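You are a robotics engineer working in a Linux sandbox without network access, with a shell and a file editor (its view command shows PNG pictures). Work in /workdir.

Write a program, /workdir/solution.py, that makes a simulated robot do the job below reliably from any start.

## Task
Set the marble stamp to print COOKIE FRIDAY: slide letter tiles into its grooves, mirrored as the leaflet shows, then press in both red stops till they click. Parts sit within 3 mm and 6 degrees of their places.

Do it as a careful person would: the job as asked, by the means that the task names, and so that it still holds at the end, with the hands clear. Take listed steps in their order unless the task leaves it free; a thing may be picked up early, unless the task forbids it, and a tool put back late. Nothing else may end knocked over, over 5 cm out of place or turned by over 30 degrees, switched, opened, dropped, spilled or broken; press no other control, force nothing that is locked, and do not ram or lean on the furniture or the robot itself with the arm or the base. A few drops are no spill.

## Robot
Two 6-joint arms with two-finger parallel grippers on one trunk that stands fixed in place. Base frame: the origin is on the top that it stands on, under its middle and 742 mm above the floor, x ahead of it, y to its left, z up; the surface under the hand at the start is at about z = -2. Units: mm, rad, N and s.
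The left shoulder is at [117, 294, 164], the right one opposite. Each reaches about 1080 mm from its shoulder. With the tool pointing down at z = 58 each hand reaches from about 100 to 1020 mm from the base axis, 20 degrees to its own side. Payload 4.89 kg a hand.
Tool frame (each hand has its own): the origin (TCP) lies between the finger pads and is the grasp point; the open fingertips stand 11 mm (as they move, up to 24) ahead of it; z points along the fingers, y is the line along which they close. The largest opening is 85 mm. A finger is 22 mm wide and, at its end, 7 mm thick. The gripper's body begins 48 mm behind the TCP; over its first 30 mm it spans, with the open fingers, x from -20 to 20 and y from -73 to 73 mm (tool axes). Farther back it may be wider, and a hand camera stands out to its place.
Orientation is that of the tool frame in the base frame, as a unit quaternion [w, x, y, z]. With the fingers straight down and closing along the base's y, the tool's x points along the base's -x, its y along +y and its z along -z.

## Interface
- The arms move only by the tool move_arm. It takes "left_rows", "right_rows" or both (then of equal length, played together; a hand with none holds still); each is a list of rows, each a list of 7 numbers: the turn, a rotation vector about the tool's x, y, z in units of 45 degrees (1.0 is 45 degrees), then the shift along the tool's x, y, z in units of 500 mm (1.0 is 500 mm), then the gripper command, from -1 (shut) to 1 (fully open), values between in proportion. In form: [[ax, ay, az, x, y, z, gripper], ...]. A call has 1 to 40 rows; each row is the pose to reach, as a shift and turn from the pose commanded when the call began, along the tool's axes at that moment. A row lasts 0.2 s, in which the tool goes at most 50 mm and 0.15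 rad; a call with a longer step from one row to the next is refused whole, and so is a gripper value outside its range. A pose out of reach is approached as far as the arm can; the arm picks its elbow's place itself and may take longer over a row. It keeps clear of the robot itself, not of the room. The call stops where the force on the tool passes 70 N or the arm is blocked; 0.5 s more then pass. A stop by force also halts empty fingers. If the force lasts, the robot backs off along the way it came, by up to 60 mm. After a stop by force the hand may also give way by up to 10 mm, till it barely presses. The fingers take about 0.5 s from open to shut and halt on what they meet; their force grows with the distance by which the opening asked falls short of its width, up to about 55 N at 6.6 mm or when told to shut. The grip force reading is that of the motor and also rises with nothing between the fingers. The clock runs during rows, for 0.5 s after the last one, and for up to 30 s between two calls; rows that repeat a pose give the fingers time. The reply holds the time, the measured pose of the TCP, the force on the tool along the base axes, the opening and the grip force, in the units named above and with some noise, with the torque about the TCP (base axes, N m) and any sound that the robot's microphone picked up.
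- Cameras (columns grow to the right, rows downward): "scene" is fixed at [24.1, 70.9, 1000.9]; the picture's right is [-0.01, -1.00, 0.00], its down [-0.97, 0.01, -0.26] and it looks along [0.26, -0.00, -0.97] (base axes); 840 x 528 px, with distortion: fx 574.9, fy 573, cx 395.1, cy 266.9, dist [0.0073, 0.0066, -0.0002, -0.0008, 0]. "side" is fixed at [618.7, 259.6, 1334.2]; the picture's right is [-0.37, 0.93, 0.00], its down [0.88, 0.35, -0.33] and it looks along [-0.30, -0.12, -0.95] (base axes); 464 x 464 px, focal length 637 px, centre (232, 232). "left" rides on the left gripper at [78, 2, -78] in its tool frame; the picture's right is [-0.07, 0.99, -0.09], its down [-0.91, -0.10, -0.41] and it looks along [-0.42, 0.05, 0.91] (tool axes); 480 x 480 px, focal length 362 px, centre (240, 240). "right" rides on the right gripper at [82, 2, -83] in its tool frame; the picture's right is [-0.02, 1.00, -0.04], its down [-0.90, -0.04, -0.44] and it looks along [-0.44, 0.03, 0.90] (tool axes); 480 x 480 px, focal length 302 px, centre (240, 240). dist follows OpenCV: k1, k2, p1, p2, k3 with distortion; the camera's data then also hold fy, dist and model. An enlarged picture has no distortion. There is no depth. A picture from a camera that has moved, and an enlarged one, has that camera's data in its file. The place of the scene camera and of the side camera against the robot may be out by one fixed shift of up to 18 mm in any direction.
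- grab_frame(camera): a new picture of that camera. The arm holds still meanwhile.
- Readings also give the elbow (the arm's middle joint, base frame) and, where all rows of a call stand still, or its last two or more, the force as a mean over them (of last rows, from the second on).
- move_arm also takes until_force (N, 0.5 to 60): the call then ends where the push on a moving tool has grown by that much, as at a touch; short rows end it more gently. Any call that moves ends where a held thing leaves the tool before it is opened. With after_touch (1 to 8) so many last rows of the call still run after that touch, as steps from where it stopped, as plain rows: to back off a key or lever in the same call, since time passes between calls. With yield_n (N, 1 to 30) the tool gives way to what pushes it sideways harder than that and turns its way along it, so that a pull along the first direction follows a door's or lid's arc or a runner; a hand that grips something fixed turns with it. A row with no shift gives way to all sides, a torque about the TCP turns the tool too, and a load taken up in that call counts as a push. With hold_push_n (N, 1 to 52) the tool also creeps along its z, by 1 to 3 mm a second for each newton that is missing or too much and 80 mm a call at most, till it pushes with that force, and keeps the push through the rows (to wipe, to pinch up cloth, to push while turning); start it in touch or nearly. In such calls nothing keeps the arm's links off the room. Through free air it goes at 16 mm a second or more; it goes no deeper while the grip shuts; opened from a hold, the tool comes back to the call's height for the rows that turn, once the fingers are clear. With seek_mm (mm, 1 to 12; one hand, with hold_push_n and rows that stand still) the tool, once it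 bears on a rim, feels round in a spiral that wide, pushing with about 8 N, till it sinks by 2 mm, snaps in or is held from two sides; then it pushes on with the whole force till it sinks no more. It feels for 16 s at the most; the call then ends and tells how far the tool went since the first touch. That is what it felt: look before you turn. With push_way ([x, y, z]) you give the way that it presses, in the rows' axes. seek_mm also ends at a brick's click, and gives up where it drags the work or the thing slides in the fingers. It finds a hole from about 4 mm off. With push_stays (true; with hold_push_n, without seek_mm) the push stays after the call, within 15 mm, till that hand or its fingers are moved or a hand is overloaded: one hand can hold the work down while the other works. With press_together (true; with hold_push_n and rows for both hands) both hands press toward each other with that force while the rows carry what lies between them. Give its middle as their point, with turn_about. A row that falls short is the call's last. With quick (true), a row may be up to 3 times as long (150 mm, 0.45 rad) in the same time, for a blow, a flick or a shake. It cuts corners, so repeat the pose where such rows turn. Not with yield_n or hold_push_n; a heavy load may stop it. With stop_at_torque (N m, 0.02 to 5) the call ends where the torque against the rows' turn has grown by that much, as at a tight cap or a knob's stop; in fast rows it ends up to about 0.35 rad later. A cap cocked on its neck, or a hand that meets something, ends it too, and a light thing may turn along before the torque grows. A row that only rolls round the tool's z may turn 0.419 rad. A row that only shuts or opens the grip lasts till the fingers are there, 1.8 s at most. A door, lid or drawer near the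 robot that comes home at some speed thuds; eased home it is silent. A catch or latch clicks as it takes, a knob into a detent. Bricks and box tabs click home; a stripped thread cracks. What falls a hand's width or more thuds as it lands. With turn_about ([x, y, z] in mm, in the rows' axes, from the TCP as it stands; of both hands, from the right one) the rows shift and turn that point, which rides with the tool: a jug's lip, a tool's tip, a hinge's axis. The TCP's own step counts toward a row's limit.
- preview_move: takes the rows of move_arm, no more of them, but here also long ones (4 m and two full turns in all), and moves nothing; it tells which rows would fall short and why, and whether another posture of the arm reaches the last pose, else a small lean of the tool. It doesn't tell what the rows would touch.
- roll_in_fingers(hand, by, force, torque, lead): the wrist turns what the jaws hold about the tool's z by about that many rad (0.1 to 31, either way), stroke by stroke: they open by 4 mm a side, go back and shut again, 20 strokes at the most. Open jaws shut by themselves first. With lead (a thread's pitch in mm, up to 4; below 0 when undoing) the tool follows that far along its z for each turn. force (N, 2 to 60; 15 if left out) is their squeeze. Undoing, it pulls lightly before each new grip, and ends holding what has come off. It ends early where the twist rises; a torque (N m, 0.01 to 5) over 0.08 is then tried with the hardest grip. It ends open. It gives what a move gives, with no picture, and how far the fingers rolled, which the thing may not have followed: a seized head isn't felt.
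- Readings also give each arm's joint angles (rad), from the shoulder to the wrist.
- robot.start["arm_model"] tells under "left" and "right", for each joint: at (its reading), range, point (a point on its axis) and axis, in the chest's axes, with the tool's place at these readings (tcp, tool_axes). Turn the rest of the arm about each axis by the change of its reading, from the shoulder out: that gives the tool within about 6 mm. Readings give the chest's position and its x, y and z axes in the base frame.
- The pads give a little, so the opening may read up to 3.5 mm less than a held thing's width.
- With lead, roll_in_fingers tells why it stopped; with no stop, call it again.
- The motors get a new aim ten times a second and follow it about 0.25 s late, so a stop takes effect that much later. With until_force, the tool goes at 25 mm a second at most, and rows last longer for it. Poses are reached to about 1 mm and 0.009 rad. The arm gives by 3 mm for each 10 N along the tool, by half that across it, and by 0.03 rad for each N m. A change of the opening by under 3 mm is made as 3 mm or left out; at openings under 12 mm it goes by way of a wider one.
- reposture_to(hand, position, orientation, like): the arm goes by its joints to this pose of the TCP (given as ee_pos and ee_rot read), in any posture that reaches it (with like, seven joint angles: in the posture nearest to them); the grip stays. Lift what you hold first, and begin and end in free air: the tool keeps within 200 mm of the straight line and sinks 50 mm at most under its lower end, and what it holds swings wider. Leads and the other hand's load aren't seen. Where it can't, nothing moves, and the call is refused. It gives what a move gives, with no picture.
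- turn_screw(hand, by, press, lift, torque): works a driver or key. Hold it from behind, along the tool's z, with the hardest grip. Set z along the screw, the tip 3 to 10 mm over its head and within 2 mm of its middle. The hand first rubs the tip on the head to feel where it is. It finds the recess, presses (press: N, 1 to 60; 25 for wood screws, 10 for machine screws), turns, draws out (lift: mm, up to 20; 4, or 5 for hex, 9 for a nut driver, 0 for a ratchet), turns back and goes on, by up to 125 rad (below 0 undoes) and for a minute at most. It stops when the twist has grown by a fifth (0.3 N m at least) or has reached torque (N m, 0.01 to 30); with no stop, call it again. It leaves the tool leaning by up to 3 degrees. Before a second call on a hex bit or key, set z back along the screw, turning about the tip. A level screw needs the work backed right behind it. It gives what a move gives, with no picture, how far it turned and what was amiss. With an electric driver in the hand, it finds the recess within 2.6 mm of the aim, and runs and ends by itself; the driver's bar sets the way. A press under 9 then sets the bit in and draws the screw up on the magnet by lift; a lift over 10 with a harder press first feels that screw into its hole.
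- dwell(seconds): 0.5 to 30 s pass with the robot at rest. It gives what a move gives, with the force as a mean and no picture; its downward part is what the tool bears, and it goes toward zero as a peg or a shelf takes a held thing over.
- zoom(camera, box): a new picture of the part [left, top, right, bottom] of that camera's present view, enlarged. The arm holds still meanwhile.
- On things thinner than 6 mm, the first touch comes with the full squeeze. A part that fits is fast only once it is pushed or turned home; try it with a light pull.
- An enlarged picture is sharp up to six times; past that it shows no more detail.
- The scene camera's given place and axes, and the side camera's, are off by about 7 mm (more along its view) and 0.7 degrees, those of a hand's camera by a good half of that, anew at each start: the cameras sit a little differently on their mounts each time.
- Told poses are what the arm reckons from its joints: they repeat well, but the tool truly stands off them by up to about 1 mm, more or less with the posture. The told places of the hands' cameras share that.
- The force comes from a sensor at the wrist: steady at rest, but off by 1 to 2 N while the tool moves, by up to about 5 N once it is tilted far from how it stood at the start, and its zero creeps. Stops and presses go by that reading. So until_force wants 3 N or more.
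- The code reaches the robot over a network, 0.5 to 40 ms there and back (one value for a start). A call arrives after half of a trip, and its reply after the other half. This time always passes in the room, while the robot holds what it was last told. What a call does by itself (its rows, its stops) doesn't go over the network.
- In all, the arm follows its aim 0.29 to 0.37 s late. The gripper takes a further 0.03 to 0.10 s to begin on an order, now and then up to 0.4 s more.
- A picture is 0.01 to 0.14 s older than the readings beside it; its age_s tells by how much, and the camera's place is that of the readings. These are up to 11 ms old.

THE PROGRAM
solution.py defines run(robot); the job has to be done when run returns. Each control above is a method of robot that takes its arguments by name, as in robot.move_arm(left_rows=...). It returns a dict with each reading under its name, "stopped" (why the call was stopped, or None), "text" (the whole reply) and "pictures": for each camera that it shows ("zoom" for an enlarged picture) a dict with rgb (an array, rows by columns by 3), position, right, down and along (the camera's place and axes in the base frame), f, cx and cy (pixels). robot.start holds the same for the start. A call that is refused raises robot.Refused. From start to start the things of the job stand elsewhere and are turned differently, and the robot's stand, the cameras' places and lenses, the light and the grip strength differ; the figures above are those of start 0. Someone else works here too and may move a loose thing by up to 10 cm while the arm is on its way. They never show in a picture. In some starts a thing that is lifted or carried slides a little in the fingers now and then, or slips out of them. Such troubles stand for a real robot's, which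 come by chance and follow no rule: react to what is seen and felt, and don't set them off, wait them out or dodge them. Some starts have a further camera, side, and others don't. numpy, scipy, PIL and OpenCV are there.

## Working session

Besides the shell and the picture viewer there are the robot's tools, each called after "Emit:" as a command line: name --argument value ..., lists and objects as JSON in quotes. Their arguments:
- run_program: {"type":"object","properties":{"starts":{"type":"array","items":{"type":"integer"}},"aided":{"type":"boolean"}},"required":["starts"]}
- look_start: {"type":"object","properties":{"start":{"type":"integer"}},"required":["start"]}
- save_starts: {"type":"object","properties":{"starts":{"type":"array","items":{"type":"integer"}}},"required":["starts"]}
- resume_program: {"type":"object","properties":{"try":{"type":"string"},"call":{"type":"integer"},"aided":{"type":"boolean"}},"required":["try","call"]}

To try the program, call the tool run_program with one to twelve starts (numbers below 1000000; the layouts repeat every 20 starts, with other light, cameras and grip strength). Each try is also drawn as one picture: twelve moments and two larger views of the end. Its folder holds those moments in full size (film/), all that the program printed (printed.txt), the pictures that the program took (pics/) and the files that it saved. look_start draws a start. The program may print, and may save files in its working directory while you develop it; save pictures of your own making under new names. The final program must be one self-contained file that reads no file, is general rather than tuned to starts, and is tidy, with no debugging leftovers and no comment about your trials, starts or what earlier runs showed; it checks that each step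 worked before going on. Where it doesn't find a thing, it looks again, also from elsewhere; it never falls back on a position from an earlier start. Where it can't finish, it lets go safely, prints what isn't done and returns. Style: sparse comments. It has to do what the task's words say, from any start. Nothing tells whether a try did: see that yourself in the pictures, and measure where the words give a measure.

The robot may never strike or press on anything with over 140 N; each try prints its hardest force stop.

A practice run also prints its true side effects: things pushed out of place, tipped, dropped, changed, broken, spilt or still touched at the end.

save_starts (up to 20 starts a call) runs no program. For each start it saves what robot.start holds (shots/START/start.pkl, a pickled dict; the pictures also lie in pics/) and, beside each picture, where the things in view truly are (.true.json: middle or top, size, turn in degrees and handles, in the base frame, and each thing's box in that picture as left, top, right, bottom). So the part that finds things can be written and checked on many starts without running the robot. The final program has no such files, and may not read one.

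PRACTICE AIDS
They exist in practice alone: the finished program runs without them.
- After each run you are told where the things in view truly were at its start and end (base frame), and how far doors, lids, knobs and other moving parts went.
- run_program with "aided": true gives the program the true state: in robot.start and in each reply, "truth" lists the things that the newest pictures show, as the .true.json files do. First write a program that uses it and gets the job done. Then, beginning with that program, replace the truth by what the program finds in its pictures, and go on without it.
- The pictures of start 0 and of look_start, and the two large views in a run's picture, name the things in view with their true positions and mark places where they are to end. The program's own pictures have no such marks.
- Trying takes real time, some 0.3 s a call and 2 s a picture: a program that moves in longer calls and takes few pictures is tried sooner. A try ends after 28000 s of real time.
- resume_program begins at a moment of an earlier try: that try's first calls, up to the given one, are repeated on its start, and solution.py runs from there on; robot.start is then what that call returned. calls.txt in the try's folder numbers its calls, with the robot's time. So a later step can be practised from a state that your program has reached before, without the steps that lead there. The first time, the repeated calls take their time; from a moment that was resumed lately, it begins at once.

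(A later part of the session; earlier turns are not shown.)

Emit:
run_program --starts '[100,103,109,115,119,101,102,106,108,110]' --aided false

```text
start 100: the program ran to its end; ended at 659 s after 460 calls; force stops 0; side effects: none; picture: runs/021_start100/film.png
truly, at the start (base frame, mm): letter e tile middle [330.0, 310.0, 21.0], turned -54.0 degrees; letter i tile middle [157.0, -238.0, 21.0], turned -11.0 degrees; letter k tile middle [276.0, 277.0, 21.0], turned -33.0 degrees; letter o tile middle [292.0, 324.0, 21.0], turned -6.0 degrees; letter o tile middle [223.0, 278.0, 21.0], turned 172.0 degrees; letter c tile middle [280.0, -274.0, 21.0], turned 71.0 degrees; letter y tile middle [308.0, -139.0, 21.0], turned -47.0 degrees; letter a tile middle [266.0, -146.0, 21.0], turned 105.0 degrees; letter d tile middle [366.0, 335.0, 21.0], turned 178.0 degrees; letter i tile middle [216.0, -272.0, 21.0], turned 104.0 degrees; letter r tile middle [291.0, 368.0, 21.0], turned -44.0 degrees; letter f tile middle [244.0, -216.0, 21.0], turned -131.0 degrees; red stop middle [241.0, 318.0, 18.0], turned -83.0 degrees; red stop middle [189.0, -195.0, 18.0], turned -103.0 degrees; cookie stamp leaflet middle [592.0, 115.0, 124.0], turned -108.0 degrees; marble cookie stamp middle [341.0, 56.0, 16.0], turned -95.0 degrees
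truly, at the end (base frame, mm): letter e tile middle [367.0, 118.0, 38.0], turned -95.0 degrees; letter i tile middle [365.0, 102.0, 38.0], turned 85.0 degrees; letter k tile middle [364.0, 85.0, 38.0], turned -95.0 degrees; letter o tile middle [361.0, 52.0, 38.0], turned -95.0 degrees; letter o tile middle [362.0, 69.0, 38.0], turned 85.0 degrees; letter c tile middle [360.0, 36.0, 38.0], turned -95.0 degrees; letter y tile middle [326.0, 122.0, 38.0], turned -95.0 degrees; letter a tile middle [324.0, 105.0, 38.0], turned -95.0 degrees; letter d tile middle [323.0, 89.0, 38.0], turned -95.0 degrees; letter i tile middle [322.0, 72.0, 38.0], turned 85.0 degrees; letter r tile middle [321.0, 55.0, 38.0], turned -95.0 degrees; letter f tile middle [319.0, 39.0, 38.0], turned -95.0 degrees; red stop middle [358.0, 18.0, 35.0], turned -118.0 degrees; red stop middle [317.0, 21.0, 35.0], turned -91.0 degrees
Done: all tiles are set and both stops have clicked.
[331] TROUBLE slide<advance the tile I sticks

start 103: the program ran to its end; ended at 820 s after 573 calls; force stops 0; side effects: none; picture: runs/021_start103/film.png
truly, at the start (base frame, mm): letter e tile middle [257.0, 231.0, 20.0], turned 120.0 degrees; letter i tile middle [221.0, -295.0, 20.0], turned -127.0 degrees; letter k tile middle [101.0, -271.0, 20.0], turned -24.0 degrees; letter o tile middle [334.0, 279.0, 20.0], turned -50.0 degrees; letter o tile middle [155.0, -286.0, 20.0], turned 57.0 degrees; letter c tile middle [220.0, -160.0, 20.0], turned 29.0 degrees; letter y tile middle [246.0, -200.0, 20.0], turned 164.0 degrees; letter a tile middle [310.0, 213.0, 20.0], turned 138.0 degrees; letter d tile middle [344.0, 359.0, 20.0], turned -112.0 degrees; letter i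 tile middle [297.0, 305.0, 20.0], turned 87.0 degrees; letter r tile middle [166.0, -240.0, 20.0], turned 4.0 degrees; letter f tile middle [281.0, 365.0, 20.0], turned 156.0 degrees; red stop middle [235.0, 278.0, 17.0], turned -81.0 degrees; red stop middle [136.0, -205.0, 17.0], turned -154.0 degrees; bud vase middle [575.0, 533.0, 65.0], turned -135.0 degrees; cookie stamp leaflet middle [505.0, -64.0, 130.0], turned -96.0 degrees
truly, at the end (base frame, mm): letter e tile middle [280.0, 117.0, 38.0], turned -65.0 degrees; letter i tile middle [263.0, 51.0, 38.0], turned -65.0 degrees; letter k tile middle [295.0, 85.0, 38.0], turned -65.0 degrees; letter o tile middle [302.0, 69.0, 38.0], turned -65.0 degrees; letter o tile middle [310.0, 53.0, 38.0], turned 115.0 degrees; letter c tile middle [318.0, 37.0, 38.0], turned -65.0 degrees; letter y tile middle [241.0, 99.0, 38.0], turned -65.0 degrees; letter a tile middle [248.0, 83.0, 38.0], turned -65.0 degrees; letter d tile middle [255.0, 67.0, 38.0], turned -65.0 degrees; letter i tile middle [287.0, 101.0, 38.0], turned 115.0 degrees; letter r tile middle [271.0, 35.0, 38.0], turned -65.0 degrees; letter f tile middle [278.0, 18.0, 38.0], turned -65.0 degrees; red stop middle [326.0, 19.0, 35.0], turned -105.0 degrees; red stop middle [286.0, 1.0, 35.0], turned -113.0 degrees; washing-up liquid middle [499.0, 256.0, 109.0], turned -169.0 degrees; salt drum middle [407.0, -461.0, 88.0], turned -133.0 degrees
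Done: all tiles are set and both stops have clicked.
[144] TROUBLE slide<advance the tile K sticks
[247] TROUBLE slide<advance the tile O sticks

start 109: the program ran to its end; ended at 856 s after 613 calls; force stops 0; side effects: stamp block was pushed out of place; picture: runs/021_start109/film.png
truly, at the start (base frame, mm): letter e tile middle [254.0, 204.0, 17.0], turned -120.0 degrees; letter i tile middle [212.0, 315.0, 17.0], turned 4.0 degrees; letter k tile middle [229.0, 275.0, 17.0], turned -62.0 degrees; letter o tile middle [216.0, -280.0, 17.0], turned 25.0 degrees; letter o tile middle [262.0, -246.0, 17.0], turned -11.0 degrees; letter c tile middle [257.0, -168.0, 17.0], turned -62.0 degrees; letter y tile middle [289.0, -200.0, 17.0], turned -138.0 degrees; letter a tile middle [288.0, -278.0, 17.0], turned 179.0 degrees; letter d tile middle [295.0, 311.0, 17.0], turned 26.0 degrees; letter i tile middle [276.0, 272.0, 17.0], turned 113.0 degrees; letter r tile middle [200.0, 198.0, 17.0], turned -95.0 degrees; letter f tile middle [256.0, -313.0, 17.0], turned -53.0 degrees; red stop middle [183.0, 256.0, 14.0], turned -26.0 degrees; red stop middle [197.0, -239.0, 14.0], turned 152.0 degrees; cookie stamp leaflet middle [519.0, 48.0, 125.0], turned -95.0 degrees; bud vase middle [558.0, 549.0, 75.0], turned -133.0 degrees
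truly, at the end (base frame, mm): letter e tile middle [197.0, 49.0, 34.0], turned -89.0 degrees; letter i tile middle [158.0, -1.0, 34.0], turned -89.0 degrees; letter k tile middle [198.0, 16.0, 34.0], turned -89.0 degrees; letter o tile middle [199.0, -17.0, 34.0], turned 91.0 degrees; letter o tile middle [198.0, -1.0, 34.0], turned -89.0 degrees; letter c tile middle [199.0, -34.0, 34.0], turned -89.0 degrees; letter y tile middle [157.0, 49.0, 34.0], turned -89.0 degrees; letter a tile middle [157.0, 32.0, 34.0], turned -89.0 degrees; letter d tile middle [158.0, 15.0, 34.0], turned -89.0 degrees; letter i tile middle [198.0, 33.0, 34.0], turned 91.0 degrees; letter r tile middle [158.0, -18.0, 34.0], turned -89.0 degrees; letter f tile middle [159.0, -35.0, 34.0], turned -89.0 degrees; red stop middle [159.0, -53.0, 30.0], turned -71.0 degrees; red stop middle [200.0, -52.0, 30.0], turned 4.0 degrees
Done: all tiles are set and both stops have clicked.
wide fits [59, 66, 78, 102]
[104] TROUBLE slide<advance the tile I sticks
[177] TROUBLE slide<advance the tile O sticks
[306] TROUBLE slide<advance the tile A sticks
[327] TROUBLE take_aim<lower the stamp has moved
[349] TROUBLE set_down<advance the right hand did not get there (None)
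[352] TROUBLE let_go<recover the right hand did not get there (None)

start 115: the program ran to its end; ended at 755 s after 511 calls; force stops 0; side effects: none; picture: runs/021_start115/film.png
truly, at the start (base frame, mm): letter e tile middle [209.0, 234.0, 21.0], turned -157.0 degrees; letter i tile middle [253.0, 326.0, 21.0], turned 144.0 degrees; letter k tile middle [246.0, 278.0, 21.0], turned 98.0 degrees; letter o tile middle [299.0, 262.0, 21.0], turned -118.0 degrees; letter o tile middle [238.0, -277.0, 21.0], turned 14.0 degrees; letter c tile middle [256.0, -336.0, 21.0], turned 99.0 degrees; letter y tile middle [316.0, -226.0, 21.0], turned 179.0 degrees; letter a tile middle [219.0, -321.0, 21.0], turned -107.0 degrees; letter d tile middle [326.0, 310.0, 21.0], turned -140.0 degrees; letter i tile middle [265.0, -204.0, 21.0], turned -94.0 degrees; letter r tile middle [175.0, -295.0, 21.0], turned 140.0 degrees; letter f tile middle [262.0, 232.0, 21.0], turned 3.0 degrees; red stop middle [205.0, 295.0, 18.0], turned -73.0 degrees; red stop middle [184.0, -253.0, 18.0], turned 163.0 degrees; cookie stamp leaflet middle [516.0, -29.0, 124.0], turned -111.0 degrees; bud vase middle [680.0, 461.0, 73.0], turned -52.0 degrees
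truly, at the end (base frame, mm): letter e tile middle [334.0, 106.0, 38.0], turned -98.0 degrees; letter i tile middle [287.0, 62.0, 38.0], turned 82.0 degrees; letter k tile middle [330.0, 73.0, 38.0], turned -98.0 degrees; letter o tile middle [327.0, 57.0, 38.0], turned -98.0 degrees; letter o tile middle [325.0, 40.0, 38.0], turned 82.0 degrees; letter c tile middle [323.0, 24.0, 38.0], turned -98.0 degrees; letter y tile middle [294.0, 112.0, 38.0], turned -98.0 degrees; letter a tile middle [291.0, 96.0, 38.0], turned -98.0 degrees; letter d tile middle [289.0, 79.0, 38.0], turned -98.0 degrees; letter i tile middle [332.0, 90.0, 38.0], turned -98.0 degrees; letter r tile middle [285.0, 46.0, 38.0], turned -98.0 degrees; letter f tile middle [283.0, 29.0, 38.0], turned -98.0 degrees; red stop middle [321.0, 5.0, 35.0], turned -113.0 degrees; red stop middle [280.0, 11.0, 35.0], turned 155.0 degrees
Done: all tiles are set and both stops have clicked.
wide fits [75]
[196] TROUBLE slide<advance the tile O sticks

start 119: the program ran to its end; ended at 727 s after 485 calls; force stops 0; side effects: none; picture: runs/021_start119/film.png
truly, at the start (base frame, mm): letter e tile middle [269.0, 144.0, 16.0], turned -142.0 degrees; letter i tile middle [350.0, -264.0, 16.0], turned 135.0 degrees; letter k tile middle [301.0, -237.0, 16.0], turned 101.0 degrees; letter o tile middle [299.0, -327.0, 16.0], turned -134.0 degrees; letter o tile middle [265.0, -350.0, 16.0], turned -143.0 degrees; letter c tile middle [296.0, 225.0, 16.0], turned -11.0 degrees; letter y tile middle [335.0, 306.0, 16.0], turned -20.0 degrees; letter a tile middle [297.0, 268.0, 16.0], turned -128.0 degrees; letter d tile middle [352.0, -228.0, 16.0], turned -85.0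 degrees; letter i tile middle [311.0, 168.0, 16.0], turned 69.0 degrees; letter r tile middle [344.0, 198.0, 16.0], turned -175.0 degrees; letter f tile middle [307.0, -285.0, 16.0], turned -35.0 degrees; red stop middle [248.0, -285.0, 12.0], turned 127.0 degrees; red stop middle [234.0, 208.0, 12.0], turned -137.0 degrees; tumbler middle [534.0, -293.0, 37.0], turned 178.0 degrees; cookie stamp leaflet middle [533.0, 31.0, 122.0], turned -85.0 degrees
truly, at the end (base frame, mm): letter e tile middle [368.0, 64.0, 33.0], turned -82.0 degrees; letter i tile middle [333.0, 6.0, 33.0], turned 98.0 degrees; letter k tile middle [372.0, 29.0, 33.0], turned -82.0 degrees; letter o tile middle [375.0, 12.0, 33.0], turned -82.0 degrees; letter o tile middle [377.0, -5.0, 33.0], turned -82.0 degrees; letter c tile middle [380.0, -22.0, 33.0], turned -82.0 degrees; letter y tile middle [325.0, 58.0, 33.0], turned -82.0 degrees; letter a tile middle [328.0, 40.0, 33.0], turned -82.0 degrees; letter d tile middle [330.0, 23.0, 33.0], turned -82.0 degrees; letter i tile middle [370.0, 47.0, 33.0], turned 98.0 degrees; letter r tile middle [335.0, -11.0, 33.0], turned -82.0 degrees; letter f tile middle [337.0, -28.0, 33.0], turned -82.0 degrees; red stop middle [340.0, -47.0, 30.0], turned 135.0 degrees; red stop middle [383.0, -41.0, 30.0], turned 171.0 degrees
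Done: all tiles are set and both stops have clicked.
[173] TROUBLE hover<advance the left hand did not get there (None)
[193] TROUBLE confirm<hover the tile O is not where it was

start 101: the program ran to its end; ended at 672 s after 444 calls; force stops 0; side effects: none; picture: runs/021_start101/film.png
truly, at the start (base frame, mm): letter e tile middle [262.0, -303.0, 19.0], turned 13.0 degrees; letter i tile middle [271.0, 177.0, 19.0], turned -131.0 degrees; letter k tile middle [319.0, -202.0, 19.0], turned -49.0 degrees; letter o tile middle [312.0, -257.0, 19.0], turned 174.0 degrees; letter o tile middle [325.0, 290.0, 19.0], turned 99.0 degrees; letter c tile middle [306.0, 259.0, 19.0], turned -110.0 degrees; letter y tile middle [373.0, 304.0, 19.0], turned -85.0 degrees; letter a tile middle [304.0, 199.0, 19.0], turned -171.0 degrees; letter d tile middle [366.0, -224.0, 19.0], turned 97.0 degrees; letter i tile middle [321.0, -330.0, 19.0], turned 68.0 degrees; letter r tile middle [381.0, -276.0, 19.0], turned 93.0 degrees; letter f tile middle [344.0, 197.0, 19.0], turned 26.0 degrees; red stop middle [261.0, -264.0, 16.0], turned 89.0 degrees; red stop middle [255.0, 234.0, 16.0], turned -143.0 degrees; washing-up liquid middle [388.0, -504.0, 109.0], turned -115.0 degrees; cookie stamp leaflet middle [560.0, 8.0, 122.0], turned -101.0 degrees
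truly, at the end (base frame, mm): letter e tile middle [387.0, 9.0, 36.0], turned -101.0 degrees; letter i tile middle [384.0, -8.0, 36.0], turned -101.0 degrees; letter k tile middle [381.0, -24.0, 36.0], turned -101.0 degrees; letter o tile middle [378.0, -40.0, 36.0], turned 79.0 degrees; letter o tile middle [375.0, -57.0, 36.0], turned 79.0 degrees; letter c tile middle [371.0, -73.0, 36.0], turned -101.0 degrees; letter y tile middle [347.0, 17.0, 36.0], turned -101.0 degrees; letter a tile middle [344.0, 0.0, 36.0], turned -101.0 degrees; letter d tile middle [340.0, -16.0, 36.0], turned -101.0 degrees; letter i tile middle [337.0, -32.0, 36.0], turned 79.0 degrees; letter r tile middle [334.0, -49.0, 36.0], turned -101.0 degrees; letter f tile middle [331.0, -65.0, 36.0], turned -101.0 degrees; red stop middle [368.0, -91.0, 33.0], turned 63.0 degrees; red stop middle [327.0, -83.0, 33.0], turned 172.0 degrees; washing-up liquid middle [388.0, -504.0, 109.0], turned -115.0 degrees
Done: all tiles are set and both stops have clicked.
[284] TROUBLE confirm<hover the tile D is not where it was

start 102: the program ran to its end; ended at 642 s after 436 calls; force stops 0; side effects: none; picture: runs/021_start102/film.png
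truly, at the start (base frame, mm): letter e tile middle [329.0, -262.0, 19.0], turned -8.0 degrees; letter i tile middle [262.0, -344.0, 19.0], turned 28.0 degrees; letter k tile middle [238.0, -240.0, 19.0], turned 60.0 degrees; letter o tile middle [248.0, 187.0, 19.0], turned 49.0 degrees; letter o tile middle [303.0, 305.0, 19.0], turned 146.0 degrees; letter c tile middle [297.0, 188.0, 19.0], turned 178.0 degrees; letter y tile middle [383.0, 283.0, 19.0], turned -51.0 degrees; letter a tile middle [226.0, -350.0, 19.0], turned -161.0 degrees; letter d tile middle [323.0, -204.0, 19.0], turned -96.0 degrees; letter i tile middle [372.0, 166.0, 19.0], turned 172.0 degrees; letter r tile middle [299.0, 244.0, 19.0], turned -108.0 degrees; letter f tile middle [265.0, -301.0, 19.0], turned -86.0 degrees; red stop middle [212.0, -299.0, 16.0], turned 6.0 degrees; red stop middle [260.0, 243.0, 16.0], turned -173.0 degrees; salt drum middle [560.0, 407.0, 88.0], turned 170.0 degrees; cookie stamp leaflet middle [545.0, 67.0, 121.0], turned -95.0 degrees
truly, at the end (base frame, mm): letter e tile middle [372.0, 49.0, 36.0], turned -97.0 degrees; letter i tile middle [325.0, 5.0, 36.0], turned 83.0 degrees; letter k tile middle [368.0, 16.0, 36.0], turned -97.0 degrees; letter o tile middle [366.0, 0.0, 36.0], turned 83.0 degrees; letter o tile middle [364.0, -17.0, 36.0], turned 83.0 degrees; letter c tile middle [361.0, -33.0, 36.0], turned -97.0 degrees; letter y tile middle [332.0, 54.0, 36.0], turned -97.0 degrees; letter a tile middle [329.0, 38.0, 36.0], turned -97.0 degrees; letter d tile middle [327.0, 21.0, 36.0], turned -97.0 degrees; letter i tile middle [370.0, 32.0, 36.0], turned 83.0 degrees; letter r tile middle [324.0, -12.0, 36.0], turned -97.0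 degrees; letter f tile middle [321.0, -28.0, 36.0], turned -97.0 degrees; red stop middle [319.0, -46.0, 32.0], turned -170.0 degrees; red stop middle [360.0, -51.0, 32.0], turned 168.0 degrees; salt drum middle [560.0, 407.0, 88.0], turned 170.0 degrees
Done: all tiles are set and both stops have clicked.

start 106: the program ran to its end; ended at 681 s after 456 calls; force stops 0; side effects: none; picture: runs/021_start106/film.png
truly, at the start (base frame, mm): letter e tile middle [343.0, 278.0, 24.0], turned -93.0 degrees; letter i tile middle [351.0, 354.0, 24.0], turned -91.0 degrees; letter k tile middle [329.0, 227.0, 24.0], turned -132.0 degrees; letter o tile middle [261.0, -295.0, 24.0], turned 97.0 degrees; letter o tile middle [229.0, -166.0, 24.0], turned 160.0 degrees; letter c tile middle [389.0, 277.0, 24.0], turned -28.0 degrees; letter y tile middle [299.0, -190.0, 24.0], turned -112.0 degrees; letter a tile middle [289.0, 276.0, 24.0], turned -174.0 degrees; letter d tile middle [410.0, 330.0, 24.0], turned 123.0 degrees; letter i tile middle [155.0, -285.0, 24.0], turned -175.0 degrees; letter r tile middle [206.0, -270.0, 24.0], turned -143.0 degrees; letter f tile middle [237.0, -244.0, 24.0], turned 98.0 degrees; red stop middle [296.0, 313.0, 21.0], turned 30.0 degrees; red stop middle [182.0, -215.0, 21.0], turned -75.0 degrees; cookie stamp leaflet middle [553.0, 7.0, 125.0], turned -98.0 degrees; letter t tile middle [393.0, 232.0, 24.0], turned -103.0 degrees
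truly, at the end (base frame, mm): letter e tile middle [369.0, 87.0, 42.0], turned -90.0 degrees; letter i tile middle [368.0, 69.0, 42.0], turned -90.0 degrees; letter k tile middle [369.0, 52.0, 42.0], turned -90.0 degrees; letter o tile middle [369.0, 17.0, 42.0], turned 90.0 degrees; letter o tile middle [369.0, 34.0, 42.0], turned -90.0 degrees; letter c tile middle [369.0, 0.0, 42.0], turned -90.0 degrees; letter y tile middle [325.0, 86.0, 42.0], turned -90.0 degrees; letter a tile middle [326.0, 69.0, 42.0], turned -90.0 degrees; letter d tile middle [326.0, 52.0, 42.0], turned -90.0 degrees; letter i tile middle [326.0, 34.0, 42.0], turned -90.0 degrees; letter r tile middle [327.0, 17.0, 42.0], turned -90.0 degrees; letter f tile middle [327.0, -1.0, 42.0], turned -90.0 degrees; red stop middle [327.0, -20.0, 38.0], turned 14.0 degrees; red stop middle [370.0, -19.0, 38.0], turned 135.0 degrees
Done: all tiles are set and both stops have clicked.
wide fits [62]

start 108: the program ran to its end; ended at 643 s after 447 calls; force stops 0; side effects: none; picture: runs/021_start108/film.png
truly, at the start (base frame, mm): letter e tile middle [345.0, -330.0, 20.0], turned -126.0 degrees; letter i tile middle [270.0, -283.0, 20.0], turned -98.0 degrees; letter k tile middle [248.0, -353.0, 20.0], turned -150.0 degrees; letter o tile middle [266.0, 264.0, 20.0], turned 112.0 degrees; letter o tile middle [286.0, -215.0, 20.0], turned -167.0 degrees; letter c tile middle [311.0, 247.0, 20.0], turned 43.0 degrees; letter y tile middle [340.0, -227.0, 20.0], turned 147.0 degrees; letter a tile middle [273.0, 179.0, 20.0], turned -143.0 degrees; letter d tile middle [319.0, 327.0, 20.0], turned 62.0 degrees; letter i tile middle [228.0, 172.0, 20.0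], turned -19.0 degrees; letter r tile middle [305.0, -324.0, 20.0], turned -31.0 degrees; letter f tile middle [254.0, 305.0, 20.0], turned -166.0 degrees; red stop middle [202.0, 239.0, 17.0], turned 100.0 degrees; red stop middle [226.0, -296.0, 17.0], turned -166.0 degrees; cookie stamp leaflet middle [561.0, 25.0, 129.0], turned -84.0 degrees; bud vase middle [497.0, 633.0, 65.0], turned -65.0 degrees
truly, at the end (base frame, mm): letter e tile middle [320.0, 85.0, 39.0], turned -68.0 degrees; letter i tile middle [270.0, -283.0, 20.0], turned -98.0 degrees; letter k tile middle [334.0, 51.0, 39.0], turned -68.0 degrees; letter o tile middle [39.0, -57.0, 4.0], turned 34.0 degrees; letter o tile middle [340.0, 34.0, 39.0], turned 112.0 degrees; letter c tile middle [311.0, 247.0, 20.0], turned 43.0 degrees; letter y tile middle [340.0, -227.0, 20.0], turned 147.0 degrees; letter a tile middle [273.0, 179.0, 20.0], turned -143.0 degrees; letter d tile middle [319.0, 327.0, 20.0], turned 62.0 degrees; letter i tile middle [327.0, 68.0, 39.0], turned -68.0 degrees; letter r tile middle [305.0, -324.0, 20.0], turned -31.0 degrees; letter f tile middle [254.0, 305.0, 20.0], turned -166.0 degrees; red stop middle [202.0, 239.0, 17.0], turned 100.0 degrees; red stop middle [226.0, -296.0, 17.0], turned -166.0 degrees
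Stopped: the tile O is out of reach
Not done: tile O, tile C, tile Y, tile A, tile D, tile I, tile R, tile F, red stop, red stop
wide fits [19]
[189] TROUBLE confirm<hover the tile O is not where it was
[203] TROUBLE confirm<hover the tile O is not where it was
[237] TROUBLE carry<advance the right hand did not get there (stopped in row 8 (right hand): the held thing left the tool; the com
[363] TROUBLE set_down<advance the left hand did not get there (stopped in row 22 (left hand): the held thing left the tool; the c
[381] TROUBLE advance<fill the tile O is out of reach
[401] TROUBLE advance<fill the tile O is out of reach

start 110: the program ran to its end; ended at 694 s after 429 calls; force stops 0; side effects: none; picture: runs/021_start110/film.png
truly, at the start (base frame, mm): letter e tile middle [300.0, 237.0, 24.0], turned 99.0 degrees; letter i tile middle [322.0, 154.0, 24.0], turned -155.0 degrees; letter k tile middle [298.0, 308.0, 24.0], turned 101.0 degrees; letter o tile middle [370.0, 249.0, 24.0], turned 9.0 degrees; letter o tile middle [349.0, -381.0, 24.0], turned -137.0 degrees; letter c tile middle [412.0, -394.0, 24.0], turned -7.0 degrees; letter y tile middle [421.0, -283.0, 24.0], turned 73.0 degrees; letter a tile middle [350.0, -297.0, 24.0], turned 149.0 degrees; letter d tile middle [382.0, 293.0, 24.0], turned 85.0 degrees; letter i tile middle [253.0, 181.0, 24.0], turned -78.0 degrees; letter r tile middle [282.0, -364.0, 24.0], turned 42.0 degrees; letter f tile middle [374.0, -260.0, 24.0], turned -161.0 degrees; red stop middle [254.0, 224.0, 21.0], turned 10.0 degrees; red stop middle [305.0, -296.0, 21.0], turned 9.0 degrees; bud vase middle [741.0, 493.0, 70.0], turned -94.0 degrees; cookie stamp leaflet middle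 [604.0, 67.0, 125.0], turned -96.0 degrees
truly, at the end (base frame, mm): letter e tile middle [409.0, 68.0, 43.0], turned -103.0 degrees; letter i tile middle [404.0, 51.0, 43.0], turned -103.0 degrees; letter k tile middle [400.0, 33.0, 43.0], turned -103.0 degrees; letter o tile middle [396.0, 15.0, 43.0], turned 77.0 degrees; letter o tile middle [392.0, -2.0, 43.0], turned -103.0 degrees; letter c tile middle [389.0, -20.0, 43.0], turned -103.0 degrees; letter y tile middle [365.0, 78.0, 43.0], turned -103.0 degrees; letter a tile middle [361.0, 60.0, 43.0], turned -103.0 degrees; letter d tile middle [357.0, 43.0, 43.0], turned -103.0 degrees; letter i tile middle [353.0, 25.0, 43.0], turned -103.0 degrees; letter r tile middle [349.0, 8.0, 43.0], turned -103.0 degrees; letter f tile middle [345.0, -10.0, 43.0], turned -103.0 degrees; red stop middle [384.0, -39.0, 39.0], turned -46.0 degrees; red stop middle [340.0, -29.0, 39.0], turned -2.0 degrees
Done: all tiles are set and both stops have clicked.
wide fits [59]
```

```bash
cd /workdir && diff -q src src_v4; grep -E "TROUBLE|===|plan |slid |stale" runs/021_start109/trace.txt | cut -c1-190 | head -60
```

```text
[61] === fill tile E
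[62] plan seatings left cost 0.3 [-5.2  0.  33.5] False lean 0.00
[84] slid -1 [-0.1  0.9  0.4  0.5  0.8  1.   0.6  0.5  0.5  2.9]
[87] === fill tile I
[88] plan seatings left cost 0.1 [ 2.1  0.  33.5] False lean 0.00
[103] slid 94 [-0.2  0.3  1.4]
[104] TROUBLE slide<advance the tile I sticks
[104] === fill tile I
[119] plan pushes left cost 0.0 [ 4.2  0.  33.5] False lean 0.00
[128] slid 2 [-0.2  0.7  0.9  0.6  0.5  3.3]
[131] === fill tile K
[137] plan seatings right cost 0.1 [ 2.1  0.  33.5] False lean 0.00
[158] slid -1 [-0.2 -0.3 -0.1  0.4  0.5  0.5 -0.4 -0.3  2.8]
[161] === fill tile O
[162] plan seatings right cost 0.1 [ 2.1  0.  33.5] False lean 0.00
[176] slid 74 [-1.6 -0.2]
[177] TROUBLE slide<advance the tile O sticks
[177] === fill tile O
[191] plan seatings right cost 0.1 [ 2.1  0.  33.5] False lean 0.00
[211] slid -1 [-0.4 -0.1 -0.8 -0.8  0.4  0.7 -0.3  2.3]
[214] === fill tile O
[217] plan seatings left cost 0.1 [ 2.1  0.  33.5] False lean 0.00
[238] slid -2 [-0.1  0.7  0.4  0.9  0.3  0.6  1.   1.1  3.5]
[241] === fill tile C
[242] plan seatings left cost 0.2 [ 5.2  0.  33.5] False lean 0.00
[261] slid -1 [0.3 0.7 0.5 1.2 1.6 1.2 2.3]
[264] === fill tile Y
[266] plan seatings right cost 0.4 [-2.1  0.  33.5] True lean 0.00
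[287] slid 0 [-0.7 -0.3 -0.2  0.4 -0.2 -0.2 -0.6  0.7  2.8]
[290] === fill tile A
[291] plan seatings right cost 0.2 [ 2.1  0.  33.5] True lean 0.00
[305] slid 108 [-1.2  0.5]
[306] TROUBLE slide<advance the tile A sticks
[306] === fill tile A
[320] plan seatings right cost 0.1 [ 2.1  0.  33.5] False lean 0.00
[327] TROUBLE take_aim<lower the stamp has moved
[327] === fill tile A
[344] plan removals right cost 5.3 [ 0.   0.  30.4] False lean 0.00
[349] TROUBLE set_down<advance the right hand did not get there (None)
[349] === fill tile A
[352] TROUBLE let_go<recover the right hand did not get there (None)
[352] === fill tile A
[369] plan seatings left cost 0.1 [ 2.1  0.  33.5] False lean 0.00
[376] TROUBLE take_aim<lower the stamp has moved
[376] === fill tile A
[395] plan pushes left cost 0.0 [ 4.2  0.  33.5] False lean 0.00
[406] slid -1 [0.8 0.5 1.5 1.  1.4 1.1 1.1 0.7 3.1]
[409] === fill tile D
[410] plan seatings left cost 0.1 [ 2.1  0.  33.5] False lean 0.00
[432] slid -2 [-0.1  0.8  0.9  1.   0.6  0.8  1.   0.9  1.7  3.5]
[435] === fill tile I
[453] plan seatings right cost 0.2 [ 2.1  0.  33.5] True lean 0.00
[473] slid 0 [-0.5 -0.4 -0.3  0.   0.5 -0.1  2.3]
[476] === fill tile R
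[477] plan seatings right cost 0.1 [ 2.1  0.  33.5] False lean 0.00
[498] slid -1 [-0.4 -0.  -0.6  0.1 -0.5 -0.9 -0.2  2.5]
[501] === fill tile F
[515] plan seatings left cost 0.1 [ 2.1  0.  33.5] False lean 0.00
[535] slid -2 [0.5 1.  0.2 0.7 0.7 0.7 1.6 3.3]
[538] === fill red stop
```

```bash
cd /workdir && awk -F'[][]' '$2>=292 && $2<=353' runs/021_start109/trace.txt | cut -c1-200
```

```text
[292] mv r hover<advance t 410.9 [ 286.7 -277.5   66.8] e [ 0.25 -0.65  0.21] [-0. -2.  0.] F [-0.4, 0.7, 0.4] M [-0.1, -0.06, 0.01] w 24.8  
[293] fit 58 confirm<hover tile A sup 0.98 d [-0.31  0.06  0.09] [ 0.  0. -0.] -> [ 288.9 -276.6    6.7] 178.8
[293] exam confirm<hover tile A 0.92 [ 288.86 -276.56    6.67] yaw 178.84 s 0.9631 lean [0. 0.]
[294] mv r take<advance t 413.4 [ 286.9 -276.5   38.9] e [ 0.16 -0.18 -0.4 ] [ 0.  0. -0.] F [0.0, 0.9, 0.0] M [-0.11, -0.01, 0.02] w 24.8  
[295] mv r close<take t 414.6 [ 286.9 -276.5   38.9] e [ 0.16 -0.18 -0.5 ] [ 0.  0. -0.] F [0.2, 1.1, 0.1] M [-0.14, 0.01, 0.02] w 17.6  
[296] mv r carry<advance t 420.3 [264.    1.3  73.3] e [0.31 0.54 0.49] [ 2. -4.  5.] F [0.3, 0.0, -0.4] M [0.0, 0.04, 0.0] w 17.6  
[297] fit 59 take_aim<lower tile A sup 0.94 d [-1.11 -0.58  0.22] [ 0.  -0.1  0. ] -> [262.3   3.9  40.8] -77.3
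[297] fit 59 take_aim<lower tile A sup 0.96 d [-0.9  -0.58  0.39] [ 0.  -0.4 -0. ] -> [262.3   3.7  41. ] -77.3
[297] fit 59 take_aim<lower tile A sup 0.33 d [ 0.03 -0.19  1.34] [ 0.  -0.4 -0. ] -> [262.9   2.9  39. ] -77.3
[297] fit 59 take_aim<lower tile A sup 0.24 d [ 0.02 -0.02  1.53] [ 0.  -1.2  0. ] -> [263.1   3.   35.4] -77.3
[298] fit 60 track_stamp<take_aim stamp sup 0.80 d [-0.16  0.46  0.  ] [ 0.   0.  -0.2] -> [273.9  51.9  29.5] -77.2
[299] mv r lower<advance t 422.7 [269.6 -19.5  63.2] e [ 0.28 -0.1   0.15] [3. 2. 2.] F [-0.1, 0.0, -0.8] M [-0.01, 0.01, 0.03] w 17.6  
[300] mv r lower<advance t 424.4 [269.6 -19.5  58.9] e [ 0.18 -0.12  0.01] [3. 2. 2.] F [-0.4, 0.5, -0.4] M [-0.07, -0.04, 0.02] w 17.6  
[301] mv r lower<advance t 425.1 [269.6 -19.5  55.8] e [ 0.   -0.26 -0.37] [3. 2. 2.] F [0.7, 0.3, 0.8] M [-0.01, 0.12, 0.0] w 17.6  
[302] mv r release<lower t 426.4 [269.6 -19.5  55.8] e [ 0.   -0.26 -0.37] [3. 2. 2.] F [0.5, 0.1, -0.3] M [0.0, 0.09, 0.01] w 24.4  
[303] mv r slide<advance t 427.4 [273.9 -41.1  56.1] e [ 0.06 -0.26 -0.06] [-0.  3.  1.] F [-0.7, 1.1, -0.6] M [-0.16, -0.09, 0.0] w 24.4  
[304] mv r slide<advance t 429.0 [274.  -41.1  56.1] e [-0.07 -0.14  0.05] [-0.  2.  1.] F [-0.9, 1.0, -0.6] M [-0.14, -0.12, 0.01] w 0.0  
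[305] mv r slide<advance t 430.8 [271.4 -29.8  51.3] e [-0.31 -0.61  0.22] [-0.  3.  1.] F [0.3, -0.4, 0.3] M [0.06, 0.02, -0.01] w 0.0  
[305] slid 108 [-1.2  0.5]
[306] mv r slide<advance t 432.0 [272.  -32.8  76.3] e [ 0.2  -0.22 -0.28] [-0.  3.  1.] F [-0.1, 0.0, -0.3] M [0.01, -0.03, 0.03] w 0.0  
[306] TROUBLE slide<advance the tile A sticks
[306] === fill tile A
[307] mv r let_go<recover t 433.2 [272.1 -32.8  76.4] e [ 0.16 -0.18 -0.03] [-0.  2.  1.] F [0.0, 0.0, 0.1] M [0.01, -0.01, 0.03] w 0.0  
[308] mv r let_go<recover t 434.0 [272.1 -32.8 116.4] e [ 0.36 -0.04 -0.13] [-0.  2.  1.] F [0.5, 0.4, -0.1] M [-0.05, 0.08, 0.01] w 0.0  
[309] mv r park<make_way t 438.2 [ 444.9 -285.9  470. ] e [ 0.    0.29 -0.3 ] [0. 0. 2.] F [0.5, -0.6, -0.4] M [0.09, 0.1, 0.0] w 0.0  
[311] mv l from_above<find_stamp t 441.6 [307.6   4.4 450.1] e [ 0.77 -0.27  0.93] [ 2. -2. -1.] F [0.4, -0.2, 0.0] M [0.03, 0.07, 0.01] w 84.8  
[313] fit 62 track_stamp<find_stamp stamp sup 0.84 d [-1.85 -0.27  0.  ] [0.  0.  0.2] -> [273.2  53.6  29.5] -77.0
[314] mv l park<make_way t 444.4 [444.9 286.2 470. ] e [0.9  0.24 0.  ] [ 2.  4. -2.] F [0.3, -1.0, -0.3] M [0.17, 0.04, -0.01] w 84.8  
[316] mv r from_above<survey t 447.8 [353.6  -4.2 336.1] e [ 0.05  0.43 -0.22] [-3. -1. -0.] F [-0.6, 0.7, -0.2] M [-0.08, -0.08, 0.03] w 84.8  
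[318] mv r from_above<survey t 449.4 [257.2  48.7 336.1] e [0.09 0.34 0.09] [-3. -1. -0.] F [0.3, 0.2, -0.6] M [0.0, 0.03, 0.02] w 84.8  
[319] note [265.  -8.  17.] 0.92 tile A [267.5 -10.1  33. ] 0.0 True
[319] note [303.  10.  17.] 0.00
[320] plan seatings right cost 0.1 [ 2.1  0.  33.5] False lean 0.00
[321] mv r hover<advance t 456.3 [267.9 -12.   84. ] e [-0.64  0.12 -0.05] [ 3.  0. -0.] F [-0.2, 0.1, -0.4] M [0.01, -0.03, 0.01] w 23.5  
[322] fit 65 confirm<hover tile A sup 0.93 d [ 0.18 -0.26 -0.22] [ 0.   0.  -0.2] -> [268.4 -10.5  23.5] -76.8
[322] exam confirm<hover tile A 0.95 [268.38 -10.49  23.5 ] yaw -76.76 s 0.9631 lean [0. 0.]
[323] mv r take<advance t 459.1 [268.8 -12.4  55.7] e [-0.07  0.87  0.43] [ 3.  0. -4.] F [-0.1, 0.7, 0.3] M [-0.09, -0.02, 0.04] w 23.5  
[324] mv r close<take t 460.2 [268.8 -12.4  55.7] e [-0.04  0.78  0.33] [-6. -1. -4.] F [-0.1, 0.9, 0.1] M [-0.11, -0.01, 0.03] w 17.6  
[325] mv r carry<advance t 462.5 [268.3 -16.8  73.3] e [-0.37 -0.23 -0.81] [-3.  5. -2.] F [-0.6, 0.4, -8.5] M [-0.4, -0.01, 0.06] w 17.6  
[326] fit 66 take_aim<lower tile A sup 0.51 d [ 0.67 -1.37  0.12] [0.  0.1 0.6] -> [266.6 -16.   42. ] -76.3
[326] fit 66 take_aim<lower tile A sup 0.77 d [0.69 0.8  0.66] [-0.1 -5.4  0. ] -> [268.8 -15.6  42.5] -76.9
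[326] fit 66 take_aim<lower tile A sup 0.77 d [0.72 0.8  3.48] [-0.1 -5.3 -0. ] -> [268.8 -15.6  42.5] -76.9
[326] fit 66 take_aim<lower tile A sup 0.27 d [-0.09 -0.83 -1.95] [0.1 1.2 0. ] -> [267.  -15.1  33.2] -76.9
[327] fit 67 track_stamp<take_aim stamp sup 0.17 d [ 0.85 -6.72  0.  ] [ 0.  0. -1.] -> [266.9  51.3  29.5] -78.1
[327] TROUBLE take_aim<lower the stamp has moved
[327] === fill tile A
[328] mv r let_go<recover t 464.1 [268.3 -16.9  73.4] e [-0.33 -0.1  -0.68] [-3.  4. -2.] F [-0.6, 0.4, -8.6] M [-0.39, -0.04, 0.05] w 17.6  
[329] mv r set_down<let_go t 465.4 [268.8 -12.4  71.7] e [ 0.12  0.51 -1.07] [-9. 17.  6.] F [0.8, 1.3, -5.9] M [-0.13, 0.05, 0.02] w 17.6  
[330] mv r set_down<let_go t 467.9 [268.8 -12.4  45.7] e [ -0.31   0.61 -11.47] [-3.  2. -3.] F [-0.4, 0.6, -5.1] M [-0.05, -0.12, -0.01] w 17.6 stopped in row 10 (right hand): the force on the tool c
[331] mv r release<set_down t 469.1 [269.5 -12.6  57.2] e [ 0.12 -0.07  0.2 ] [ 1. -8. -0.] F [-0.1, 1.0, 0.5] M [-0.13, 0.0, 0.02] w 24.4  
[332] mv r set_down<let_go t 469.9 [269.4 -12.7  97.2] e [ 0.49  0.22 -0.2 ] [ 1. -8. -0.] F [0.2, 0.7, -0.9] M [-0.09, 0.05, 0.01] w 24.4  
[333] mv r park<make_way t 473.7 [ 444.9 -285.9  470. ] e [-0.2   0.09  0.1 ] [-4.  6.  2.] F [-0.1, 0.9, -0.6] M [-0.14, -0.01, 0.03] w 24.4  
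[335] mv l from_above<find_stamp t 476.7 [307.    6.2 450.1] e [ 0.39 -1.64  0.64] [-3.  3. -0.] F [0.1, -0.7, -0.6] M [0.11, 0.03, -0.01] w 84.8  
[337] fit 69 track_stamp<find_stamp stamp sup 0.82 d [1.97 1.56 0.  ] [ 0.   0.  -0.7] -> [275.2  52.   29.5] -77.8
[338] mv l park<make_way t 479.4 [444.9 286.2 470. ] e [-0.2   0.64  0.8 ] [6. 6. 2.] F [-0.5, -0.8, -0.5] M [0.12, -0.08, 0.0] w 84.8  
[340] mv r from_above<survey t 482.7 [348.7  20.8 336.1] e [-0.95 -0.06  0.88] [3. 7. 1.] F [-0.4, -0.1, 0.1] M [0.04, -0.06, 0.03] w 84.8  
[342] mv r from_above<survey t 484.3 [250.7  70.7 336.1] e [-0.44 -0.1   0.69] [3. 7. 1.] F [-0.8, 0.4, -0.7] M [-0.06, -0.09, 0.05] w 84.8  
[343] note [267. -10.  17.] 0.91 tile A [268.7 -11.   33.8] 0.0 True
[343] note [304.  11.  17.] 0.00
[344] plan removals right cost 5.3 [ 0.   0.  30.4] False lean 0.00
[345] mv r hover<advance t 491.4 [268.7 -11.   81. ] e [ 0.33 -0.09  0.85] [-1. -2.  3.] F [0.4, 0.4, 0.1] M [-0.02, 0.04, 0.03] w 31.9  
[346] mv r take<advance t 493.9 [268.7 -11.   33. ] e [ -0.34   0.18 -20.55] [-1. -2.  3.] F [-0.9, 0.1, 0.9] M [0.03, -0.12, 0.03] w 31.9 stopped in row 9 (right hand): the force on the tool changed 
[347] mv r take<advance t 494.7 [268.9 -11.3  56. ] e [-0.2  -0.04  0.5 ] [-0.  0.  0.] F [-0.3, 0.1, 0.1] M [-0.01, -0.03, 0.02] w 31.9  
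[348] mv r close<take t 495.9 [268.9 -11.3  56. ] e [-0.06 -0.21 -0.5 ] [-0. -0.  0.] F [0.3, 0.2, 0.5] M [-0.02, 0.06, 0.01] w 17.6  
[349] mv r set_down<advance t 498.3 [160.  -68.   38.4] e [  0.29  -0.18 -18.06] [-3. 14. -5.] F [-6.5, -10.3, 46.6] M [0.01, 0.2, 0.08] w 17.6  
[349] TROUBLE set_down<advance the right hand did not get there (None)
[349] === fill tile A
[350] mv r let_go<recover t 499.5 [159.8 -67.7  56.5] e [0.19 0.12 0.  ] [-0.  3.  0.] F [-6.5, -9.4, 46.5] M [-0.02, 0.19, -0.02] w 17.6  
[351] mv r release<let_go t 501.6 [159.8 -67.7  56.5] e [ 0.12 -0.19 -0.2 ] [3. 0. 0.] F [0.3, -0.4, -0.7] M [0.09, 0.05, 0.03] w 24.4  
[352] mv r let_go<recover t 502.5 [159.7 -68.3  96.5] e [ 0.21  0.07 17.7 ] [  2. -10.   3.] F [-0.1, 0.9, -0.2] M [-0.13, -0.01, 0.03] w 24.4  
[352] TROUBLE let_go<recover the right hand did not get there (None)
[352] === fill tile A
[353] mv r let_go<recover t 503.7 [159.8 -67.8  78.8] e [-0.09 -0.11  0.3 ] [-0. -0.  0.] F [-0.2, 1.1, -0.3] M [-0.15, -0.04, 0.02] w 24.4  
```

```bash
cd /workdir && grep -E "TROUBLE|===|plan |slid |stale|note.*True|short" runs/021_start108/trace.txt | awk -F'[][]' '$2>=150 && $2<=402' | grep -vE "tile [ACDFIRYLTU] |red stop" | cut -c1-210; awk -F'[][]' '($2>=232 && $2<=240) || ($2>=355 && $2<=366)' runs/021_start108/trace.txt | cut -c1-220
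```

```text
[151] slid -1 [-0.4  0.1  0.4  0.5  0.5  0.4  0.1  0.5  2.8]
[154] === fill tile O
[160] plan seatings right cost 0.1 [ 1.9  0.  31.5] False lean 0.00
[181] slid -2 [-1.2 -0.1  0.3  0.5  0.5  0.7  0.2  1.1  3.2]
[184] === fill tile O
[187] plan seatings left cost 0.1 [ 1.9  0.  31.5] False lean 0.00
[189] TROUBLE confirm<hover the tile O is not where it was
[189] === fill tile O
[200] note [263. 262.  19.] 0.86 tile O [265.8 264.3  18.6] 0.0 True
[200] note [319. 147.  19.] 0.44 tile O [334.6 147.   -2.5] 180.0 True
[200] note [203. 238.  19.] 0.48 tile O [201.2 240.   20.6] 90.0 True
[201] plan seatings left cost 0.1 [ 1.9  0.  31.5] False lean 0.00
[203] TROUBLE confirm<hover the tile O is not where it was
[203] === fill tile O
[214] note [263. 262.  19.] 0.86 tile O [265.7 264.3  21.5] 0.0 True
[214] note [203. 238.  19.] 0.49 tile O [199.9 240.5  14.7] 90.0 True
[215] plan removals left cost 5.5 [ 0.   0.  28.6] True lean 0.00
[229] note [138.  73.  19.] 0.78 tile O [140.5  74.1   6.2] 0.0 True
[229] === fill tile O
[231] plan seatings right cost 0.2 [ 1.9  0.  31.5] True lean 0.00
[237] TROUBLE carry<advance the right hand did not get there (stopped in row 8 (right hand): the held thing left the tool; the commanded pose is now the measured one)
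[237] === fill tile O
[251] note [177.  46.  19.] 0.97 tile O [175.9  45.2   5.7] 90.0 True
[252] plan removals left cost 6.4 [-18.6   0.   15.7] False lean 0.00
[265] note [139.  76.  19.] 0.97 tile O [139.7  74.9   2.8] 90.0 True
[265] === fill tile O
[266] short choose<advance left hand would fall short: row 10, 11 (row 10: the arm would meet the robot's body; short by 4.0 mm and 0.157 rad; another posture of the arm reaches the last pose)
[272] short choose<advance left hand would fall short: row 12, 13 (row 12: the arm would meet the robot's body; short by 4.0 mm and 0.157 rad; another posture of the arm reaches the last pose)
[277] plan removals right cost 6.4 [-18.6   0.   15.7] True lean 0.00
[292] note [ 142. -108.   19.] 0.96 tile O [ 141.1 -105.9    5.2] 90.0 True
[292] === fill tile O
[293] short choose<advance right hand would fall short: row 10, 11 (row 10: the arm would meet the robot's body; short by 6.0 mm and 0.262 rad; another posture of the arm reaches the last pose)
[299] short choose<advance right hand would fall short: row 12, 13 (row 12: the arm would meet the robot's body; short by 6.0 mm and 0.262 rad; another posture of the arm reaches the last pose)
[304] plan removals left cost 6.4 [-18.6   0.   15.7] True lean 0.00
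[319] note [140.  76.  19.] 0.96 tile O [141.3  74.5   2.7] 90.0 True
[319] === fill tile O
[320] short choose<advance left hand would fall short: row 10, 11 (row 10: the arm would meet the robot's body; short by 4.0 mm and 0.157 rad; another posture of the arm reaches the last pose)
[326] short choose<advance left hand would fall short: row 12, 13 (row 12: the arm would meet the robot's body; short by 4.0 mm and 0.157 rad; another posture of the arm reaches the last pose)
[331] plan removals right cost 6.4 [-18.6   0.   15.7] True lean 0.00
[346] note [ 142. -108.   19.] 0.96 tile O [ 141.1 -105.3    4.4] 90.0 True
[346] === fill tile O
[347] short choose<advance right hand would fall short: row 10, 11 (row 10: the arm would meet the robot's body; short by 6.0 mm and 0.262 rad; another posture of the arm reaches the last pose)
[353] short choose<advance right hand would fall short: row 12, 13 (row 12: the arm would meet the robot's body; short by 6.0 mm and 0.262 rad; another posture of the arm reaches the last pose)
[358] plan removals left cost 6.4 [-18.6   0.   15.7] True lean 0.00
[363] TROUBLE set_down<advance the left hand did not get there (stopped in row 22 (left hand): the held thing left the tool; the commanded pose is now the measured one)
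[363] === fill tile O
[381] note [ 40. -60.  19.] 0.96 tile O [ 39.3 -57.7   4.2] 90.0 True
[381] TROUBLE advance<fill the tile O is out of reach
[381] === fill tile O
[395] short from_above<survey right hand would fall short: row 5 (row 5: the arm would meet the robot's body; short by 50.0 mm and 0.0 rad; no clear posture reaches the last pose from here)
[396] short from_above<survey left hand would fall short: row 5, 6 (row 5: the arm would meet the other arm; short by 39.0 mm and 0.105 rad; another posture of the arm reaches the last pose)
[401] note [ 38. -60.  19.] 0.95 tile O [ 39.5 -57.8   4.5] 90.0 True
[401] TROUBLE advance<fill the tile O is out of reach
[401] === fill tile O
[233] mv r hover<advance t 336.3 [142.4  74.6  55.4] e [-1.15 -0.34  0.55] [ 0. -2. -0.] F [-0.7, -0.5, 0.9] M [0.07, -0.09, -0.02] w 24.8  
[234] fit 46 confirm<hover tile O sup 0.98 d [ 0.51 -0.2   0.98] [ 0.  0. -1.] -> [139.9  73.6  -4.7] 13.3
[234] exam confirm<hover tile O 0.83 [139.88  73.65  -4.69] yaw 13.25 s 1.0519 lean [0. 0.]
[235] mv r take<advance t 338.8 [141.8  74.1  28.4] e [-0.97  0.5   0.43] [0. 0. 5.] F [-0.5, -0.4, 0.0] M [0.06, -0.08, 0.0] w 24.8  
[236] mv r close<take t 340.0 [141.8  74.1  28.4] e [-0.97  0.5   0.53] [0. 0. 5.] F [-0.4, -0.3, 0.1] M [0.04, -0.08, -0.01] w 19.2  
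[237] mv r carry<advance t 341.8 [364.9 -24.6  80. ] e [-125.08   97.98   -8.76] [   -7.     2. -1432.] F [-0.6, 0.5, 0.8] M [-0.08, -0.1, 0.0] w 8.0 stopped in row 8 (right hand): the held thing left the tool; the comma
[237] TROUBLE carry<advance the right hand did not get there (stopped in row 8 (right hand): the held thing left the tool; the commanded pose is now the measured one)
[237] === fill tile O
[238] mv r let_go<recover t 343.0 [227.1  54.4  88.8] e [ 0.02 -0.1  -0.  ] [0. 0. 0.] F [-1.0, 0.8, 0.8] M [-0.11, -0.15, 0.01] w 8.0  
[239] mv r let_go<recover t 343.8 [227.1  54.6 128.8] e [0.11 0.18 0.1 ] [ 2.  0. -0.] F [0.0, 0.0, -0.2] M [0.01, 0.0, -0.01] w 8.0  
[355] mv l park<make_way t 532.0 [ 96.7 268.4 700. ] e [-0.09  0.26  0.1 ] [ 2. -0.  3.] F [0.7, 0.2, -0.8] M [-0.01, 0.07, 0.01] w 85.2  
[356] mv l park<make_way t 533.4 [139.9 286.  550. ] e [0.1  0.36 0.2 ] [6. 4. 4.] F [0.2, 0.6, -0.3] M [-0.08, 0.03, 0.0] w 85.2  
[357] mv l park<make_way t 535.6 [444.9 286.  470. ] e [0.1  0.36 0.2 ] [2. 2. 4.] F [0.8, 0.6, -0.7] M [-0.06, 0.1, 0.01] w 85.2  
[358] plan removals left cost 6.4 [-18.6   0.   15.7] True lean 0.00
[359] mv l hover<advance t 541.4 [142.4 -99.5  51.1] e [0.91 0.06 0.78] [ 1.  6. -3.] F [0.2, 0.3, -0.4] M [-0.03, 0.04, 0.01] w 25.6  
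[360] fit 63 confirm<hover tile O sup 0.88 d [-0.59  0.43  0.54] [1.3 0.  0. ] -> [ 138.3 -115.5    4.1] 75.0
[360] exam confirm<hover tile O 0.88 [ 138.3  -115.52    4.07] yaw 75.00 s 1.0519 lean [-87.2  22.2]
[361] mv l take<advance t 543.8 [142.4 -99.5  23.7] e [1.11 0.26 1.07] [ 1.  6. -6.] F [0.3, 0.3, -0.2] M [-0.04, 0.06, 0.01] w 25.6  
[362] mv l close<take t 545.0 [142.4 -99.5  23.7] e [1.11 0.26 1.07] [1. 6. 4.] F [0.3, 0.2, 0.2] M [0.0, 0.06, 0.01] w 19.2  
[363] mv l set_down<advance t 549.8 [141.4  68.3  39.6] e [ 42.59   9.1  -48.92] [ -0.  -0. 938.] F [0.3, 0.1, -0.7] M [-0.01, 0.05, 0.01] w 8.8 stopped in row 22 (left hand): the held thing left the tool; the commanded 
[363] TROUBLE set_down<advance the left hand did not get there (stopped in row 22 (left hand): the held thing left the tool; the commanded pose is now the measured one)
[363] === fill tile O
[364] mv l let_go<recover t 551.0 [142.1  24.8  88.5] e [ 0.08 -0.07  0.1 ] [0. 0. 0.] F [0.4, 0.1, -0.6] M [0.0, 0.05, 0.0] w 8.8  
[365] mv l let_go<recover t 551.8 [142.1  24.8 128.5] e [ 0.08 -0.07 -0.2 ] [ 2.  1. -0.] F [0.5, 0.1, -0.8] M [-0.01, 0.08, -0.01] w 8.8  
```

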